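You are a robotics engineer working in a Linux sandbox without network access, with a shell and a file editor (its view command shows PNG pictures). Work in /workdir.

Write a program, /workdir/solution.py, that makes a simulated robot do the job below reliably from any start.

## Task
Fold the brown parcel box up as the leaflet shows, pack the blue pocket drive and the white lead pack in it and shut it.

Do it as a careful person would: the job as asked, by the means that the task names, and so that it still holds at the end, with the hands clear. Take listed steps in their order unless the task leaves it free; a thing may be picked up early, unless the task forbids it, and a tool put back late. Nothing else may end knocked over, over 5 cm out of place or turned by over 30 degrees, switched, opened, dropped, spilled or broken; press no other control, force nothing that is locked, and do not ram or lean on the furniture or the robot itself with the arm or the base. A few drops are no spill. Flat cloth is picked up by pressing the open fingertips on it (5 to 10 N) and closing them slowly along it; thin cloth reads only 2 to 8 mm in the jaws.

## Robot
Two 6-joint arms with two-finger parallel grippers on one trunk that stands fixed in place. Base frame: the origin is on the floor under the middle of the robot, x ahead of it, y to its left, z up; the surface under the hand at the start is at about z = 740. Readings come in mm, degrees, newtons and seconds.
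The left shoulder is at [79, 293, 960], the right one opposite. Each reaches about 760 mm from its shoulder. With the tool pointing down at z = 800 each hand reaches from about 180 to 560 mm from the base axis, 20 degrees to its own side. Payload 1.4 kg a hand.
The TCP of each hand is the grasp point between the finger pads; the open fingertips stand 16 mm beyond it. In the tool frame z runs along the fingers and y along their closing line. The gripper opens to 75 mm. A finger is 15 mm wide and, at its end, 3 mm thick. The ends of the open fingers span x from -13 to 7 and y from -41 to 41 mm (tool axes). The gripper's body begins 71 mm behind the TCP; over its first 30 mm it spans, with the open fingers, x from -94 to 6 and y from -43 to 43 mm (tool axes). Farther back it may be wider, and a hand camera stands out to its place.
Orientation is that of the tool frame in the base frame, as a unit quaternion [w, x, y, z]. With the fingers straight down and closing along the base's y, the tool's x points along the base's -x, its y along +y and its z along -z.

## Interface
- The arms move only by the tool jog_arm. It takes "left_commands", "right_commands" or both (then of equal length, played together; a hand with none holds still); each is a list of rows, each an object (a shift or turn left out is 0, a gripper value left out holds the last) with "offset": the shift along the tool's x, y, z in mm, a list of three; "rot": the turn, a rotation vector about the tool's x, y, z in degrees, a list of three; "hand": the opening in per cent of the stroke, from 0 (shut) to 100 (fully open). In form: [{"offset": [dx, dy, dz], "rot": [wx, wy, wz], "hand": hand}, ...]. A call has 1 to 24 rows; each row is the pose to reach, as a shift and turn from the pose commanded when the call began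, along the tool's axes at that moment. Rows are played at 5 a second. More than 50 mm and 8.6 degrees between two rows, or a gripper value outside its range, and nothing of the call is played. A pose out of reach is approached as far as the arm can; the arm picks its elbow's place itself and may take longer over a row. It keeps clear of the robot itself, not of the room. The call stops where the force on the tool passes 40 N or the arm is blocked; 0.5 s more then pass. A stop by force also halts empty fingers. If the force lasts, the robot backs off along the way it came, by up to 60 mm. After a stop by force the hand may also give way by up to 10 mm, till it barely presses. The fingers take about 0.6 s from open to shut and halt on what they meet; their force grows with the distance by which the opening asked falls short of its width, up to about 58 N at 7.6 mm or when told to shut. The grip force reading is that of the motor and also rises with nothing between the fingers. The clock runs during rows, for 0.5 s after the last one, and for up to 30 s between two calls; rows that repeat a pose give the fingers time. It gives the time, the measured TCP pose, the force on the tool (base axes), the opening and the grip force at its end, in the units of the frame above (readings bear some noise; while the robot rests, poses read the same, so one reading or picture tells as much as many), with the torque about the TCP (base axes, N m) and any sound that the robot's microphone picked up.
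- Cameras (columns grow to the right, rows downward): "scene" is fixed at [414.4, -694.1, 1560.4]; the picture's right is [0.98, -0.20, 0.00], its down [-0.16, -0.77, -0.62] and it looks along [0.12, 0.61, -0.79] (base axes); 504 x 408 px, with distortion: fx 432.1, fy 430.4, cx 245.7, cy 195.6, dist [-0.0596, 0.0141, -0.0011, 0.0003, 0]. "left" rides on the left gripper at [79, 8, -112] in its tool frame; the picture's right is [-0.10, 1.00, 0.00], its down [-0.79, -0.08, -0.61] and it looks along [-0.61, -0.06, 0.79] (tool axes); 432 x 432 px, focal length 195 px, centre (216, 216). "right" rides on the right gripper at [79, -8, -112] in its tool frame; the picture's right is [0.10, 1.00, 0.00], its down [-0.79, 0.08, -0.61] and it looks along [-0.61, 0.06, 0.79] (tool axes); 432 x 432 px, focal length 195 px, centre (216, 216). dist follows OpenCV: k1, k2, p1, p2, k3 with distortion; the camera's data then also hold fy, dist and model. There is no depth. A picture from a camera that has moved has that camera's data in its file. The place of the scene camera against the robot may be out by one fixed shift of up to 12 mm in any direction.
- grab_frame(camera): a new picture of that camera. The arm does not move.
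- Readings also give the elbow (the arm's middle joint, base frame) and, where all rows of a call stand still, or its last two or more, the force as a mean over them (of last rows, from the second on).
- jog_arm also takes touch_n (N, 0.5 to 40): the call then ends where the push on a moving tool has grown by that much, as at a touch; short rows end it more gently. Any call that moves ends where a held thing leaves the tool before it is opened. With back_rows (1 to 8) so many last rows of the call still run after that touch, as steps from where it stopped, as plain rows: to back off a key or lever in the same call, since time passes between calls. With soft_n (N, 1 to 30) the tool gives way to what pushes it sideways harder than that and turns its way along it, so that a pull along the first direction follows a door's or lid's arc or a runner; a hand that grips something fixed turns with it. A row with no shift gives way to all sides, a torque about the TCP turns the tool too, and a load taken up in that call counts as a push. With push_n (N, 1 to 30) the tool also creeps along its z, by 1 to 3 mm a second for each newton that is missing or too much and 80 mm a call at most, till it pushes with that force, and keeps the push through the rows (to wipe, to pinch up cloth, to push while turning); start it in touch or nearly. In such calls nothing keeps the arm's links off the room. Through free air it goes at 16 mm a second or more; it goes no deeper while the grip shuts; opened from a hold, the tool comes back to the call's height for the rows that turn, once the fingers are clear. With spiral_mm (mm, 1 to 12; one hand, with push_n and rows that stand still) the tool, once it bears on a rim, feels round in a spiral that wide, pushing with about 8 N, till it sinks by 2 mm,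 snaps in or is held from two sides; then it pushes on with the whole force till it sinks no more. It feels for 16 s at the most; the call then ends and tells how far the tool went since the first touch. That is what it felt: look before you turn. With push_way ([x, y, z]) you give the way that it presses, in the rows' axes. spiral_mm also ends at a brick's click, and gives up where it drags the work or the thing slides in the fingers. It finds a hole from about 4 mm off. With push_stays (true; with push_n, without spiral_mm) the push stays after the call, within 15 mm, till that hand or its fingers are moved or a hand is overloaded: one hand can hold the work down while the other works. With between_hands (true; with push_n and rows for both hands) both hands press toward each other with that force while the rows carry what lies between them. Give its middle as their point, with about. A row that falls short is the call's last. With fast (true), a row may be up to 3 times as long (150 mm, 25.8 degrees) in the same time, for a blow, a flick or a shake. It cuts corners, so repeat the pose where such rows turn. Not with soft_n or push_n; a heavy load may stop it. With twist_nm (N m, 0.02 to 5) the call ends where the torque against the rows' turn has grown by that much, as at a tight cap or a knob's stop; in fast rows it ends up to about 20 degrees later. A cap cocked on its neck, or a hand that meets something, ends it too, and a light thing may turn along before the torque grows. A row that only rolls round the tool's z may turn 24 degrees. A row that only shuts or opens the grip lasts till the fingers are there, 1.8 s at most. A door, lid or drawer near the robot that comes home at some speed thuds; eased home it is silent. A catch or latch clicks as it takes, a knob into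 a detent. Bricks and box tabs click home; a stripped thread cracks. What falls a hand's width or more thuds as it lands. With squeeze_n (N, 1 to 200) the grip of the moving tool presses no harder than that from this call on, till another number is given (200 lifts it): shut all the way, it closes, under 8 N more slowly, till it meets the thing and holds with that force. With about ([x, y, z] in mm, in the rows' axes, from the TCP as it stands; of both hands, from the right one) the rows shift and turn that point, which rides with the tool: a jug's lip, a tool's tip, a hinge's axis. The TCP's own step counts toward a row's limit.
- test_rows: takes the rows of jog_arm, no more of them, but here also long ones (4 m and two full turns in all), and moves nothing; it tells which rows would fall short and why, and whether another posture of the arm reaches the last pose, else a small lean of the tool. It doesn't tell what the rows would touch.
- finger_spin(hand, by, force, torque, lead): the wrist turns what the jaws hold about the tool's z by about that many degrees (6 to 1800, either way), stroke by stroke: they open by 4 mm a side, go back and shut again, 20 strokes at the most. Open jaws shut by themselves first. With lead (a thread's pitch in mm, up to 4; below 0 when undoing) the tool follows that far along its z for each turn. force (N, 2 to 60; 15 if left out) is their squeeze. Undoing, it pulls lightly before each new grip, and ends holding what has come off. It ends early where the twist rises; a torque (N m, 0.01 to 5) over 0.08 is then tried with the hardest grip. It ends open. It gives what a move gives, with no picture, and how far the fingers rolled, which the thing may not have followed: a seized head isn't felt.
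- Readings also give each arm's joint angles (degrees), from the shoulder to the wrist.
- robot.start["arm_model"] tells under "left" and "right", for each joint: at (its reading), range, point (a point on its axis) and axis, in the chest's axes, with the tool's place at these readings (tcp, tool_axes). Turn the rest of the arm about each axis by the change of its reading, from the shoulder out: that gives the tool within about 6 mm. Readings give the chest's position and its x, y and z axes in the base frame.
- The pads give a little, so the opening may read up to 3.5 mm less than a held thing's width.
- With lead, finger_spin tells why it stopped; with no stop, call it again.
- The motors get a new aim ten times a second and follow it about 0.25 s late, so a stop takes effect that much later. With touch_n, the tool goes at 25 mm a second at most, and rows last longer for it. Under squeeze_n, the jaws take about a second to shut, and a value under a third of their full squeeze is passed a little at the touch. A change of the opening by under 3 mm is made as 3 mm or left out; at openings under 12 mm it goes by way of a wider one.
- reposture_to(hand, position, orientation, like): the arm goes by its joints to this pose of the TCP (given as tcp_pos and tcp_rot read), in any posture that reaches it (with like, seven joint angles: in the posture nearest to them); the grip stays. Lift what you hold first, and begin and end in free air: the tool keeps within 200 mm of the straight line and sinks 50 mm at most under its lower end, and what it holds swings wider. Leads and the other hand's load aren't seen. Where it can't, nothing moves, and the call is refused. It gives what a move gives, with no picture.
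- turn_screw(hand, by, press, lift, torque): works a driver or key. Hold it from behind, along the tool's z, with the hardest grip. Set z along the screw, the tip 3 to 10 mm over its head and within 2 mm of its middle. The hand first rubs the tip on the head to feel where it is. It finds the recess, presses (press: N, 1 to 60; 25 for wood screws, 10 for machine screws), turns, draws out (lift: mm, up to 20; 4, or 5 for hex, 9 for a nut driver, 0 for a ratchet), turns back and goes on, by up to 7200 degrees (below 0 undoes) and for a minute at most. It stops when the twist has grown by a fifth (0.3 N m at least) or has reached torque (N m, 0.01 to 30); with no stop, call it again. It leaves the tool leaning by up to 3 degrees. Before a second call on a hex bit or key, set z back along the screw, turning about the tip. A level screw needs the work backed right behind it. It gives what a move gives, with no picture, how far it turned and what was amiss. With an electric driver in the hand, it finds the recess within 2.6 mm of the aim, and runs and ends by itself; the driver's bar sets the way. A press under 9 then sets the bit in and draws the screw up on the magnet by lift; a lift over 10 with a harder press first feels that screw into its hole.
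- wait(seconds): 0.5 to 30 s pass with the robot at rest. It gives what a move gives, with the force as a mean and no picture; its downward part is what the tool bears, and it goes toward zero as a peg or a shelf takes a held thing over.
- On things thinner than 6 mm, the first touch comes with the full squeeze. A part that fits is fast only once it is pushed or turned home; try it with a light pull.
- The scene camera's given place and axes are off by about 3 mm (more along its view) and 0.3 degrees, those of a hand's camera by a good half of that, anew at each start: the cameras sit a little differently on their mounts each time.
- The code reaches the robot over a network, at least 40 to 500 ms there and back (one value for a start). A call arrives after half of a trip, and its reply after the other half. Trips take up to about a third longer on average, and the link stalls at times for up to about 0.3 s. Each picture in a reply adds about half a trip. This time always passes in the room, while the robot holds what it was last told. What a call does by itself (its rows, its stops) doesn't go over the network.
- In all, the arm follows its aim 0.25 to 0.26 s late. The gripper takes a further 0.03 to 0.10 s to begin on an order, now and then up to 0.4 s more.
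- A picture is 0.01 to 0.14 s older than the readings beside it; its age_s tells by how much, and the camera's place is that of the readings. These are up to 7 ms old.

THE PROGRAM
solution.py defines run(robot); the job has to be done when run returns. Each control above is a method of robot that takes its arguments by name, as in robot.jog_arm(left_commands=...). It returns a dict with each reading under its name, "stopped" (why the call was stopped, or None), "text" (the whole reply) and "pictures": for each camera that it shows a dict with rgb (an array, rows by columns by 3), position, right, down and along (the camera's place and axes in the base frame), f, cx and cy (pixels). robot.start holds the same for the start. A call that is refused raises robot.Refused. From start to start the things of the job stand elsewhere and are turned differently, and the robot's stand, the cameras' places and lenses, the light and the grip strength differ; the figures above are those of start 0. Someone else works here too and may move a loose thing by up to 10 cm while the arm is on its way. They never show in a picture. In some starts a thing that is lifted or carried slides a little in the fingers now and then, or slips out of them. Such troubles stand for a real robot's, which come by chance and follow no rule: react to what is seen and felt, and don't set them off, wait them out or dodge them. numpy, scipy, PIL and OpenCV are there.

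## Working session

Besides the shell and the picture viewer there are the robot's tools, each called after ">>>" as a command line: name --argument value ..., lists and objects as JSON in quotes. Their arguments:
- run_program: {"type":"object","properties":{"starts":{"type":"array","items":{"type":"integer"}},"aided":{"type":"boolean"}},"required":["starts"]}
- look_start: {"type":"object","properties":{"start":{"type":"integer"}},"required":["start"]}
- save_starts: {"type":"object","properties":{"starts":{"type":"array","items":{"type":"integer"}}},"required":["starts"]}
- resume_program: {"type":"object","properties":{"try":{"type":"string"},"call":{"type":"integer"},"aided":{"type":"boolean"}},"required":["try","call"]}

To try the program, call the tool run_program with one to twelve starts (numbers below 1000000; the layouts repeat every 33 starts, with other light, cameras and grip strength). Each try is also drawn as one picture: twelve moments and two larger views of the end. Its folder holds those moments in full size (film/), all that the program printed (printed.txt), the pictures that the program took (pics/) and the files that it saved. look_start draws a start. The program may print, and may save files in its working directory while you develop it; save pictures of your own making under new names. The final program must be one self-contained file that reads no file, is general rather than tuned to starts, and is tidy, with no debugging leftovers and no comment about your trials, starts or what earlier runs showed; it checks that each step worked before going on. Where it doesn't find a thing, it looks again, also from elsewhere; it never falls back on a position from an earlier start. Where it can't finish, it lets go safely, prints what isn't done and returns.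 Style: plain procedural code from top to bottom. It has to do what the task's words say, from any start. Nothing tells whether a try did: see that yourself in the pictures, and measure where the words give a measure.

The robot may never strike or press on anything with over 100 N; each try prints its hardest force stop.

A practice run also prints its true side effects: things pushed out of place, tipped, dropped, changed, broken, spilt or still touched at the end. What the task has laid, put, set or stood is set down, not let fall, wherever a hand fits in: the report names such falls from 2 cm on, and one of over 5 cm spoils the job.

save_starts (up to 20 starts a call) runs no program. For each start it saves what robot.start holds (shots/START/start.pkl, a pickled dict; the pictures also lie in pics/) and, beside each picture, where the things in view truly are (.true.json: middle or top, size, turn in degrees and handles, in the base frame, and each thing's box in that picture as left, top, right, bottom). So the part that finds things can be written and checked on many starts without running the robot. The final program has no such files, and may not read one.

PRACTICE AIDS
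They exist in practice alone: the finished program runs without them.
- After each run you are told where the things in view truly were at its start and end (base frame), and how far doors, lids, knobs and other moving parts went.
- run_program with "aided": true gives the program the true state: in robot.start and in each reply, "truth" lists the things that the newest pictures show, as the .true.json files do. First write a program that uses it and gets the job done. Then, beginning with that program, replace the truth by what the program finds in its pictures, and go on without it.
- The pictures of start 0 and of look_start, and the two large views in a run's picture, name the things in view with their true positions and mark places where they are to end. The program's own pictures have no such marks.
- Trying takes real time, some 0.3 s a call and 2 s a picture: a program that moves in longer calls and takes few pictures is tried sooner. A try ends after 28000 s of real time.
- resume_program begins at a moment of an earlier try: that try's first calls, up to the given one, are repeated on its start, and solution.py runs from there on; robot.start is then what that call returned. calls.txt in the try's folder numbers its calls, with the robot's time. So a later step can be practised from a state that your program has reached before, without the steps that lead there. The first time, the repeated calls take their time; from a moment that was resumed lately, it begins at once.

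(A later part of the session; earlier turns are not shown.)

```bash
cd /workdir && cat f/c_vision.py f/x_dev.py f/x_e6.py f/x_e7.py mk.py; diff /tmp/f_075/g_fold.py f/g_fold.py
```

```text
# ---------------------------------------------------------------- seeing

def new_view(picture):
    """A picture with its camera's pose and a mask for each colour, told apart from the table's own hue."""
    rgb = picture['rgb'].astype(np.float32)
    light = np.log(cv2.GaussianBlur(rgb, (0, 0), 0.7) + 4)
    red, blue, bright = light[..., 0] - light[..., 1], light[..., 2] - light[..., 1], light[..., 1]
    top = (red < -0.25) & (np.abs(blue) < 0.25) & (bright > 4)
    usual = [np.median(part[top]) for part in (red, blue, bright)] if top.sum() > 500 else (-0.36, 0.0, 4.8)
    red, blue, bright = red - usual[0], blue - usual[1], bright - usual[2]
    white = (np.abs(red - 0.33) < 0.17) & (np.abs(blue) < 0.18) & (bright > 0.15)
    green = (blue < -0.17) & (red < 0.3) & (bright > -0.3)
    drive = ((blue > 0.22) & (red < 0.35) & (bright > -1.5)).astype(np.uint8)
    for patch in cv2.findContours(drive, cv2.RETR_EXTERNAL, cv2.CHAIN_APPROX_SIMPLE)[0]:
        cv2.fillConvexPoly(drive, cv2.convexHull(patch), 1)
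    shade = np.clip(-bright, 0.2, 1.2)
    brown = (red > 0.42) & (blue < -0.14) & (red - blue > 0.64) & (bright > -1.35)
    orange = (red > 0.6 + 0.16 * shade) | (blue < -0.4 - 0.35 * shade)
    masks = dict(table=(np.abs(red) < 0.16) & (np.abs(blue) < 0.16) & (bright > -1.1),
                 card=brown & ~orange, floor=brown & (red > 0.8),
                 blue=drive, white=(white | green) & (drive == 0))
    u, _, vt = np.linalg.svd(np.column_stack([picture['right'], picture['down'], picture['along']]))
    lens = {key: picture[key] for key in ('f', 'fy', 'cx', 'cy', 'dist') if key in picture}
    return dict(lens, rgb=rgb, bright=bright, pose=frame(picture['position'], u @ vt),
                **{name: mask.astype(np.float32) for name, mask in masks.items()})


def pixels(view, points):
    """Pixel places of points given in the camera's frame."""
    depth = np.maximum(points[..., 2], 1.0)
    x, y = points[..., 0] / depth, points[..., 1] / depth
    if 'dist' in view:
        k1, k2, p1, p2, k3 = view['dist']
        r = np.minimum(x * x + y * y, 1.5)
        g = 1 + k1 * r + k2 * r**2 + k3 * r**3
        x, y = x * g + 2 * p1 * x * y + p2 * (r + 2 * x * x), y * g + p1 * (r + 2 * y * y) + 2 * p2 * x * y
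    return np.stack([view['f'] * x + view['cx'], view.get('fy', view['f']) * y + view['cy']], -1)


def sample(image, uv):
    """The image's values at rows of pixel places; 0 outside it."""
    if uv.size == 0:
        return np.zeros(uv.shape[:-1] + image.shape[2:], np.float32)
    uv = np.clip(uv, -9, 9999).astype(np.float32)
    return cv2.remap(image, uv[..., 0], uv[..., 1], cv2.INTER_LINEAR, borderMode=cv2.BORDER_CONSTANT)


CELL = 4.0
CORNER = np.array([60.0, -840.0])
CELLS = (220, 360)


def top_view(views, colour, height=0.0):
    """Which cells of the table show that colour in one of the views."""
    cells = CORNER + CELL * lattice(range(CELLS[0]), range(CELLS[1]))
    points = np.column_stack([cells, np.full(len(cells), TABLE + height)]).reshape(*CELLS, 3)
    return np.max([sample(view[colour], pixels(view, at(inv(view['pose']), points))) for view in views], 0)


def find_anywhere(views, thing):
    """The place where the flat thing's shape best matches its colour, seen from above, and how well (to 1)."""
    own, table = top_view(views, thing['colour'], thing['thick']), top_view(views, 'table', thing['thick'])
    offsets = lattice(*[around(360 if thing['angles'] else 80, CELL)] * 2)
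    size, best = int(np.sqrt(len(offsets))), (-np.inf, None)
    for heading in range(0, 360 if thing['angles'] else 180, 5):
        cell = np.clip(offsets @ turn(Z, heading)[:2, :2] * 2 + 700, 0, 1399).astype(int)
        shape = (thing['chart'][cell[:, 1], cell[:, 0]] < 255).astype(np.float32).reshape(size, size)
        ring = cv2.dilate(shape, np.ones((9, 9))) - shape
        shape, ring = shape / shape.sum(), ring / ring.sum()
        score = (cv2.filter2D(own, -1, shape - ring, borderType=cv2.BORDER_CONSTANT)
                 + cv2.filter2D(table, -1, ring - shape, borderType=cv2.BORDER_CONSTANT)) / 2
        peak = np.unravel_index(score.argmax(), CELLS)
        if score[peak] > best[0]:
            best = (score[peak], np.array([*(CORNER + CELL * np.array(peak)), heading]))
    return best[1], best[0]


def outline_in(view, thing, V, frames):
    """The edge points with nothing of the thing behind them: which, where on their panels, pixels and normals."""
    def seen(points):
        return pixels(view, at(V, placed(frames, thing['owner'], points)))

    points, normals = thing['points'], thing['normals']
    middle = seen(points)
    across = unit((seen(points + np.cross(Z, normals)) - middle)[:, ::-1] * (1, -1))
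    across *= np.sign(dot(seen(points + normals) - middle, across))[:, None]
    points = points + np.outer(np.sign(dot(seen(points + Z) - middle, across)), Z) * thing['thick'] / 2
    uv, ahead = seen(points), at(V, placed(frames, thing['owner'], points))
    beside = ahead + np.pad(across, ((0, 0), (0, 1))) * ahead[:, 2:] * 2.5 / view['f']
    clear = cast(thing, frames, inv(V)[:3, 3], beside @ V[:3, :3], range(len(frames)))[1] < 0
    keep = clear & (ahead[:, 2] > 20) & (uv > 6).all(1) & (uv < np.array(view['bright'].shape[::-1]) - 7).all(1)
    return np.nonzero(keep)[0], points[keep], uv[keep], across[keep]


def edges_near(view, colour, uv, across, reach):
    """How many pixels off each point that colour gives way to the background, and whether it does at all."""
    steps = np.arange(-reach - 3, reach + 3.01, 0.5)
    line = uv[:, None] + steps[:, None] * across[:, None]
    own, rgb = sample(view[colour], line), sample(view['rgb'], line)
    beyond = 1 - own if colour == 'card' and reach < 6 else sample(view['table'], line)
    inside = np.maximum(own[:, :-12], own[:, 2:-10])
    outside = np.maximum(beyond[:, 12:], beyond[:, 10:-2])
    hue = rgb - rgb.mean(-1, keepdims=True)
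    change = np.linalg.norm(hue[:, 4:-8] - hue[:, 8:-4], axis=-1)
    score = change * (inside > 0.6) * (outside > 0.6) * (1 - 0.5 * np.abs(steps[6:-6]) / reach)
    best, rows = score.argmax(1), np.arange(len(uv))
    window = hue[rows[:, None], best[:, None] + np.arange(13)]
    first, last = window[:, :3].mean(1, keepdims=True), window[:, -3:].mean(1, keepdims=True)
    share = np.clip(dot(window - last, first - last) / (dot(first - last, first - last) + 1e-6), 0, 1)
    return steps[best] + (share.sum(1) - 0.5) / 2, score[rows, best] > 3


def search_place(views, thing, reach, swing):
    """Shifts the thing to where its outline best parts its colour from the table's, in ever finer steps."""
    frames = panel_frames(thing, thing['angles'])
    while reach > 4:
        step = max(reach / 8, 2.0)
        shifts = lattice(around(reach, step), around(reach, step), around(swing, max(swing / 6, 0.7)))
        poses = on_table(thing['place'] + shifts, thing['flip'])
        score = -np.linalg.norm(shifts * (1, 1, 3), axis=1) / reach
        for view in views:
            which = outline_in(view, thing, inv(view['pose']) @ pose_of(thing), frames)[0][::2]
            V = inv(view['pose']) @ poses
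            for side in (1, -1):
                points = thing['points'][which] + side * (step + 1) * thing['normals'][which]
                ahead = placed(frames, thing['owner'][which], points) @ V[:, :3, :3].transpose(0, 2, 1) + V[:, None, :3, 3]
                score += side * sample(view['table'] + view['floor'] - view[thing['colour']], pixels(view, ahead)).sum(1)
        thing['place'] = thing['place'] + shifts[score.argmax()]
        reach, swing = reach / 5, swing / 4


def search_crease(views, box, name, low, high):
    """Sets a crease to the angle that best explains where card is seen and how its faces are shaded."""
    names = list(box['panels'])
    moving = [names.index(name)]
    moving += [k for k in range(len(names)) if box['panels'][names[k]][0] == name]
    moving += [k for k in range(len(names)) if box['panels'][names[k]][0] in [names[m] for m in moving[1:]]]
    angles, step = np.linspace(low, high, min(21, int(high - low) + 2), retstep=True)
    choices = [panel_frames(box, {**box['angles'], name: angle}) for angle in angles]
    cost = 0.01 * (angles - box['angles'][name])**2
    for view in views:
        row, column = np.nonzero((view['card'] + view['table'] + view['floor'])[::2, ::2])
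        card, bright = view['card'][::2, ::2][row, column] > 0, view['bright'][::2, ::2][row, column]
        C = inv(pose_of(box)) @ view['pose']
        rays = np.column_stack([2 * column - view['cx'], 2 * row - view['cy'], 0 * row + view['f']]) @ C[:3, :3].T
        near = np.max([cast(box, frames, C[:3, 3], rays, moving)[1] for frames in choices[::2]], 0) >= 0
        rays, card, bright = rays[near], card[near], bright[near]
        behind, fixed = cast(box, choices[0], C[:3, 3], rays, set(range(len(names))) - set(moving))
        for i, frames in enumerate(choices):
            depth, face = cast(box, frames, C[:3, 3], rays, moving)
            face = np.where(depth < behind, face, fixed) + 1
            shade = np.bincount(face, bright * card) / (np.bincount(face, card) + 1e-6)
            unlike = np.minimum(((bright - shade[face]) / 0.4)**2, 0.7)
            cost[i] += np.where(card == (face > 0), unlike * card, 1.0).sum()
    box['angles'][name] = angles[cost.argmin()]
    if step > 1.5:
        search_crease(views, box, name, box['angles'][name] - step, box['angles'][name] + step)


def fit_outline(views, thing, reaches, loose=None, place_spread=20.0, camera_spread=(0.12, 0.6)):
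    """Fits the thing's place, the loose creases (name: spread) and the cameras' errors to the edges in the views.

    Gives the share of the outline that lies where it should, the thing's pose in each camera, and the slopes."""
    names = list(loose or {})
    n = 3 + len(names)
    spread = np.concatenate([np.array([1, 1, 0.4]) * place_spread, [loose[name] for name in names],
                             np.tile(np.repeat(camera_spread, 3), len(views))])
    place, angles = thing['place'], thing['angles']

    def state(x):
        x = x * spread
        B = on_table(place + x[:3], thing['flip'])
        bent = {**angles, **{name: angles[name] + change for name, change in zip(names, x[3:n])}}
        cameras = [frame(e[3:], turn(e[:3])) @ inv(view['pose']) @ B for view, e in zip(views, x[n:].reshape(-1, 6))]
        return place + x[:3], bent, panel_frames(thing, bent), cameras

    def misfit(x):
        _, _, frames, cameras = state(x)
        errors = [dot(pixels(view, at(V, placed(frames, owner, points))) - found, across)
                  for view, V, (owner, points, found, across) in zip(views, cameras, matches)]
        errors = np.concatenate(errors) / soft
        return np.concatenate([np.sign(errors) * np.sqrt(np.log1p(errors**2)) * soft, x * 0.7])

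    x = np.zeros(len(spread))
    for reach in reaches:
        _, _, frames, cameras = state(x)
        matches, soft, right, wrong = [], max(reach / 5, 0.7), 0, 0
        for view, V in zip(views, cameras):
            which, points, uv, across = outline_in(view, thing, V, frames)
            off, found = edges_near(view, thing['colour'], uv, across, reach)
            matches.append((thing['owner'][which][found], points[found], (uv + off[:, None] * across)[found], across[found]))
            beside = uv[:, None] + np.array([[-3.0], [3.0]]) * across[:, None]
            astray = (sample(view['table'], beside)[:, 0] > 0.5) | (sample(view[thing['colour']], beside)[:, 1] > 0.5)
            right, wrong = right + (found & (np.abs(off) < 2)).sum(), wrong + (astray & ~found).sum()
        result = least_squares(misfit, x, max_nfev=5)
        x = result.x
    thing['place'], thing['angles'], _, cameras = state(x)
    return right / (right + wrong + 5), cameras, result.jac / spread
# ---- dev hooks (not part of the final program)
import sys,pickle,time,zlib,base64,traceback,os
np.set_printoptions(suppress=True,linewidth=220,precision=1)
_f=open('out.txt','w');_p=print
def print(*a): _p(*a,file=_f,flush=True)
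SHORT={'right side':'side+','left side':'side-','right front ear':'front ear+','left front ear':'front ear-','right back ear':'back ear+','left back ear':'back ear-','front wall':'front','wall top':'top','inner wall':'inner','back wall':'back','lid':'lid','lid flap':'flap','right lid wing':'wing+','left lid wing':'wing-'}
D=dict(looks=[],n=0,calls=[],shots=[],A={},P={},off=np.zeros(3))
def _truth(r):
    for t in r.get('truth') or []:
        if 'now' in t:
            n=SHORT.get(t['name'][17:],t['name'])
            D['A'][n]=t['now']
        elif 'centre' in t: D['P'][t['name']]=np.array([*t['centre'][:2],t['yaw'],t['centre'][2]-740,t.get('tilt',0)])
def TA():
    sw=str.maketrans('+-','-+') if S['box']['flip']<0 else {}
    return {k.translate(sw):v for k,v in D['A'].items()}
def ab(n): return n.replace('front ear','fe').replace('back ear','be').replace('side','s').replace('wing','w').replace('front','F').replace('inner','I').replace('top','T').replace('back','B').replace('lid','L').replace('flap','fl')
def state_line(only=None): return ' '.join(f'{ab(k)}{v:.0f}' if k[-1] not in '+-' else f'{ab(k)}:{v:.0f}' for k,v in sorted(TA().items()) if abs(v)>1.5 and (only is None or only(k)))
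_call=call
def call(name,**a):
    r=_call(name,**a);D['n']+=1;_truth(r)
    if name=='grab_frame':
        D['shots'].append(dict(n=D['n'],cam=a['camera'],pic=r['pictures'][a['camera']],A=TA(),P=dict(D['P']),fit=dict(S['fit']),camera=dict(S['camera']),place=S['box']['place'],angles=dict(S['box']['angles']),flip=S['box']['flip']))
    else:
        fr=sys._getframe(1);who=[]
        while fr:
            if fr.f_code.co_name not in('play','follow','follow_in_room','until','<lambda>','run','<listcomp>','<dictcomp>','_run','w'): who.append(fr.f_code.co_name+':'+str(fr.f_lineno))
            if fr.f_code.co_name=='run': break
            fr=fr.f_back
        B=pose_of(S['box']) if S['box']['place'] is not None else np.eye(4);tips={}
        for h in HANDS:
            if h+'_commands' in a: tips[h]=(at(inv(B),hand_now(h)['point']),B[:3,:3].T@r[h+'_contact_force'],r[h+'_finger_gap'],r[h+'_grasp_force'])
        odd=[l[:200] for l in r['text'].split('\n') if 'reach' in l or 'stopped' in l or 'heard' in l]
        D['calls'].append(dict(n=D['n'],t=r['time_s'],who=who[:3],tips=tips,A=TA(),P=dict(D['P']),odd=odd,place=S['box']['place']))
        if odd: print('  !!',D['n'],who[:2],odd)
    return r
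def perr(thing,name,half=False):
    if name not in D['P']: return ''
    e=thing['place']-D['P'][name][:3]
    e[2]=wrapped(2*(e[2]-90))/2 if half else wrapped(e[2])
    return e
_shoot=shoot
def shoot(c):
    v=_shoot(c);v['n']=D['n'];return v
_follow_box=follow_box
def follow_box(views,creases,reach):
    b=S['box'];D['looks'].append(dict(n=[v['n'] for v in views],creases=dict(creases),reach=reach,place=b['place'],angles=dict(b['angles']),flip=b['flip'],off=D['off'],A=TA(),P=dict(D['P'])))
    ok=_follow_box(views,creases,reach);A=TA()
    print(D['n'],'t%.0f'%S['reply']['time_s'],'look' if ok else 'LOOK FAILED',b['place'].round().astype(int),'err',perr(b,'brown parcel box')-D['off'] if A else '',' '.join(f"{ab(k)}={b['angles'][k]:.0f}({A.get(k,0):.0f})" for k in creases))
    return ok
_fit_arms=fit_arms
def fit_arms(s,r):
    D['mis']=_fit_arms(s,r);D['sight']=s;return D['mis']
_calibrate=calibrate
def calibrate():
    try: _calibrate()
    finally:
        if D['P']: D['off']=perr(S['box'],'brown parcel box')
        print('calibrated t',S['reply']['time_s'],'off',D['off'],'n',''.join(o['hand'][0] for o in D.get('sight',[])),'mis',D.get('mis',np.zeros(1)).round())
def save_state(k):
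    st={key:v for key,v in S.items() if key not in('robot','reply','views','trail')}
    pickle.dump(dict(S=st,k=k,n=D['n'],off=D['off'],t=S['reply']['time_s']),open(f'state{k}.pkl','wb'))
def run(robot):
    RESUME,AT=min(RESUMES,key=lambda r:abs(r[0]-robot.start['time_s']))[1:] if RESUMES else (None,None)
    if RESUME: robot.start=robot.wait(seconds=.5);S.update(robot=robot,reply=robot.start,views=[])
    else: begin(robot)
    _truth(robot.start);k0=0;t0=time.time()
    try:
        if RESUME:
            R=pickle.loads(zlib.decompress(base64.b64decode(RESUME)));S.update(R['S']);S.setdefault('adrift',set());S.setdefault('stops',0);S['trail']=[];k0=R['k'];D['n']=R['n']+1;D['off']=R['off']
            if AT:
                D['n']=AT[0]+1;S['box']['place']=np.array(AT[1][:3])+D['off'];S['box']['angles'].update({k:v for k,v in AT[2].items() if k in S['box']['angles']});S['box']['place'][2]=S['box']['place'][2]%360 if S['box']['flip']>0 else S['box']['place'][2]
                S['command']={h:read_pose(robot.start,h) for h in HANDS};S['jaws']={h:min(robot.start[h+'_finger_gap'],75) for h in HANDS}
                if AT[3] is not None: k0=AT[3]
        for k,step in enumerate(STEPS):
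            if k<k0: continue
            if k>=STOP: break
            save_state(k);print('==',k,step.__name__,'call',D['n'],'t',S['reply']['time_s'],state_line());step()
        else: k+=1;[park(h) for h in HANDS]
        save_state(k);print('END t',S['reply']['time_s'],state_line(),{n[:5]:p for n,p in D['P'].items()})
    except Exception:
        e=sys.exc_info()[1];print('FAILED',e if isinstance(e,Failed) else traceback.format_exc()[-900:],state_line())
    print('real',round(time.time()-t0))
    pickle.dump(D['shots'],open('shots.pkl','wb'));pickle.dump(D['calls'],open('calls.pkl','wb'));pickle.dump(D['looks'],open('looks.pkl','wb'))
_lm=lid_moves;_sl=shut_lid
def lid_moves():
    global TUCK
    TUCK=80. if D.get('spoil') and S['box']['angles']['lid']<18 else 118.
    return _lm()
def shut_lid():
    D['spoil']=int(abs(S['robot'].start['left_tcp_pos'][0])*10+.5)%3==0;print('spoil',D['spoil']);_sl()
STEPS[8]=shut_lid
def lift_trials():
    front,back=S['front hand'],S['back hand'];pin=hold_path(back,45,18)
    ready_for([front_needs()]);look_with_both(None,-160);make_room(front);hold(back,pin);res={}
    edge=on_front(0,0,0,INNER)
    for rep in range(2):
        for v,(lean,slow,force,pn,down) in dict(A=(8,0,5,4,4),B=(8,1,5.5,4,4),C=(8,1,5.5,0,4),D=(-4,1,5.5,4,4),E=(8,1,8,2,2)).items():
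            def at_edge(point,inward=0.,down=0.): return across_touch(point-1.5*Z,lean,50,(0,inward,-down),-Y)
            way=[at_edge(edge-8*Y+z*Z) for z in (30,20,5)]
            feel=[at_edge(edge-8*Y,0,down)]*5+[at_edge(edge,f,down) for f in (0,3,6,8,8,8,max(6,force))]
            up=[at_edge(on_front(a,0,0,INNER),force) for a in ((*np.linspace(-.6,2,10),3,5,6) if slow else (0,2,6))]
            go_to(front,way[0]);follow({front:way},25,0);follow({front:feel},**({'push_n':pn} if pn else {}))
            follow({front:up});res.setdefault(v,[]).append(round(TA()['front']+TA()['top']/2+TA()['inner']/2))
            follow({front:[beside(up[-1],(0,-8,-4)),way[1]]})
    print('LIFTS',res);let_go(back,pin)
def fold_front_():
    try: lift_trials()
    except Failed as e: print('trials failed',e);back_off()
    fold_front()
STEPS[4]=fold_front_
# mk.py [final] [stop=K] [res=RUNDIR:K[:CALL[:STEP]],...] [extra=NAME]: build solution.py from f/
import sys,glob,pickle,zlib,base64,py_compile,re
a=dict(x.split('=') if '=' in x else (x,1) for x in sys.argv[1:])
parts=[p for p in sorted(glob.glob('/workdir/f/*.py')) if '/x_' not in p]
s='\n\n\n'.join(open(p).read().rstrip() for p in parts)+'\n'
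if 'final' not in a:
    RS=[]
    for spec in a['res'].split(',') if 'res' in a else []:
        d,k,*more=spec.split(':');d=(glob.glob(f'/workdir/runs/{d}') or glob.glob(f'/workdir/runs/{d}*'))[0]
        raw=open(f'{d}/state{k}.pkl','rb').read();st=pickle.loads(raw);AT=None;t=st['t'];n=st['n']
        if more:
            n=int(more[0]);c=[c for c in pickle.load(open(d+'/calls.pkl','rb')) if c['n']<=n][-1];t=c['t']
            AT=(n,c['P']['brown parcel box'].tolist(),{k:float(v) for k,v in c['A'].items()},int(more[1]) if more[1:] else None)
        print('resume',d.split('/')[-1],'call',n,'t',t,[l for l in open(d+'/calls.txt') if l.startswith(f"{n} ")])
        RS.append((t,base64.b64encode(zlib.compress(raw)).decode(),AT))
    s+='\n\n'+open('/workdir/f/x_dev.py').read()+f"\nSTOP={a.get('stop',99)}\nRESUMES={RS!r}\n"
    if 'extra' in a: s+=open(f"/workdir/f/x_{a['extra']}.py").read()
open('/workdir/solution.py','w').write(s);py_compile.compile('/workdir/solution.py',doraise=True)
292,293c292,293
<             {S['back hand']: [on_top(-80, 55, 20 * share) for share in shares],
<              S['front hand']: [on_walls(9.7, 11, 22 * share, jaws=7.5) for share in shares]})
---
>             {S['back hand']: [on_top(-80, 55, 27 * share) for share in shares],
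>              S['front hand']: [on_walls(9.7, 11, 26 * share, jaws=7.5) for share in shares]})
430c430,431
<     point = on_lid(wall, angle - wall, np.interp(angle, (70, 105), (125, 66)), 1.5 + off + np.interp(angle, (30, 70), (18, 0)))
---
>     point = on_lid(wall, angle - wall, np.interp(angle, (70, 105, 135), (125, 78, 66)),
>                    1.5 + off + np.interp(angle, (30, 70), (18, 0)))
444,448c445,449
<     behind = [(210, 110, 0, 0), (165, 35, 0, 0)] + [(y, 35, 0, (130 - y) / 20) for y in range(130, 84, -5)]
<     behind += [(86, 42, 0, 2)] + [(86, 46, gap, 2) for gap in range(0, 76, 15)]
<     lean = np.clip(lid - 102, -60, -45)
<     return ([across_touch((0, y, z), lean, gap, -force * Y) for y, z, gap, force in behind]
<             + [lid_push(a) for a in np.linspace(140, 150, 6)])
---
>     rows = [(wall, lid, 9, off, -50, 0, 0) for off in (60, 25, 8)]
>     rows += list(np.linspace((wall, lid, 9, 1.5, -50, 0, 0), (90.5, 52, 9, 1.5, -50, 0, 2.5), 12))
>     rows += list(np.linspace(rows[-1], (90.5, 52, 66, 1.5, -40, OPEN, 2.5), 7))
>     path = [across_touch(on_lid(a, b, s, off), lean, gap, force * backward(a + b + 80), -Y) for a, b, s, off, lean, gap, force in rows]
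>     return [beside(path[0], (0, 40, 70))] + path + [lid_push(a) for a in np.linspace(143, 150, 5)]
456c457
<         return across_touch((0, y, z), 52, gap, (0, 0.2 * force, -force))
---
>         return across_touch((0, y, z), 52, gap, (0, 0.25 * force, -force))
459,460c460,462
<         point = on_lid(90.5, lid - 90.5, LID) + 28 * backward(lid + flap) + (3.5 + off) * backward(lid + flap - 90)
<         return across_touch(point, 52, push=0.13 * max(flap - rest, 0) * backward(lid + flap + 90))
---
>         point = on_lid(90.5, lid - 90.5, LID) + np.interp(lid, (160, 169), (28, 24)) * backward(lid + flap)
>         push = np.clip(0.08 * (flap - rest), 0, 5) * backward(lid + flap + 90)
>         return across_touch(point + (3.5 + off) * backward(lid + flap - 90), 52, push=push)
463c465
<     return [{front: [on_strip(100), on_strip(65), on_strip(56), on_strip(52, 5), on_strip(52, 10), on_strip(52, 10)]},
---
>     return [{front: [on_strip(100), on_strip(65), on_strip(56), on_strip(52, 6), on_strip(52, 12), on_strip(52, 18)]},
```

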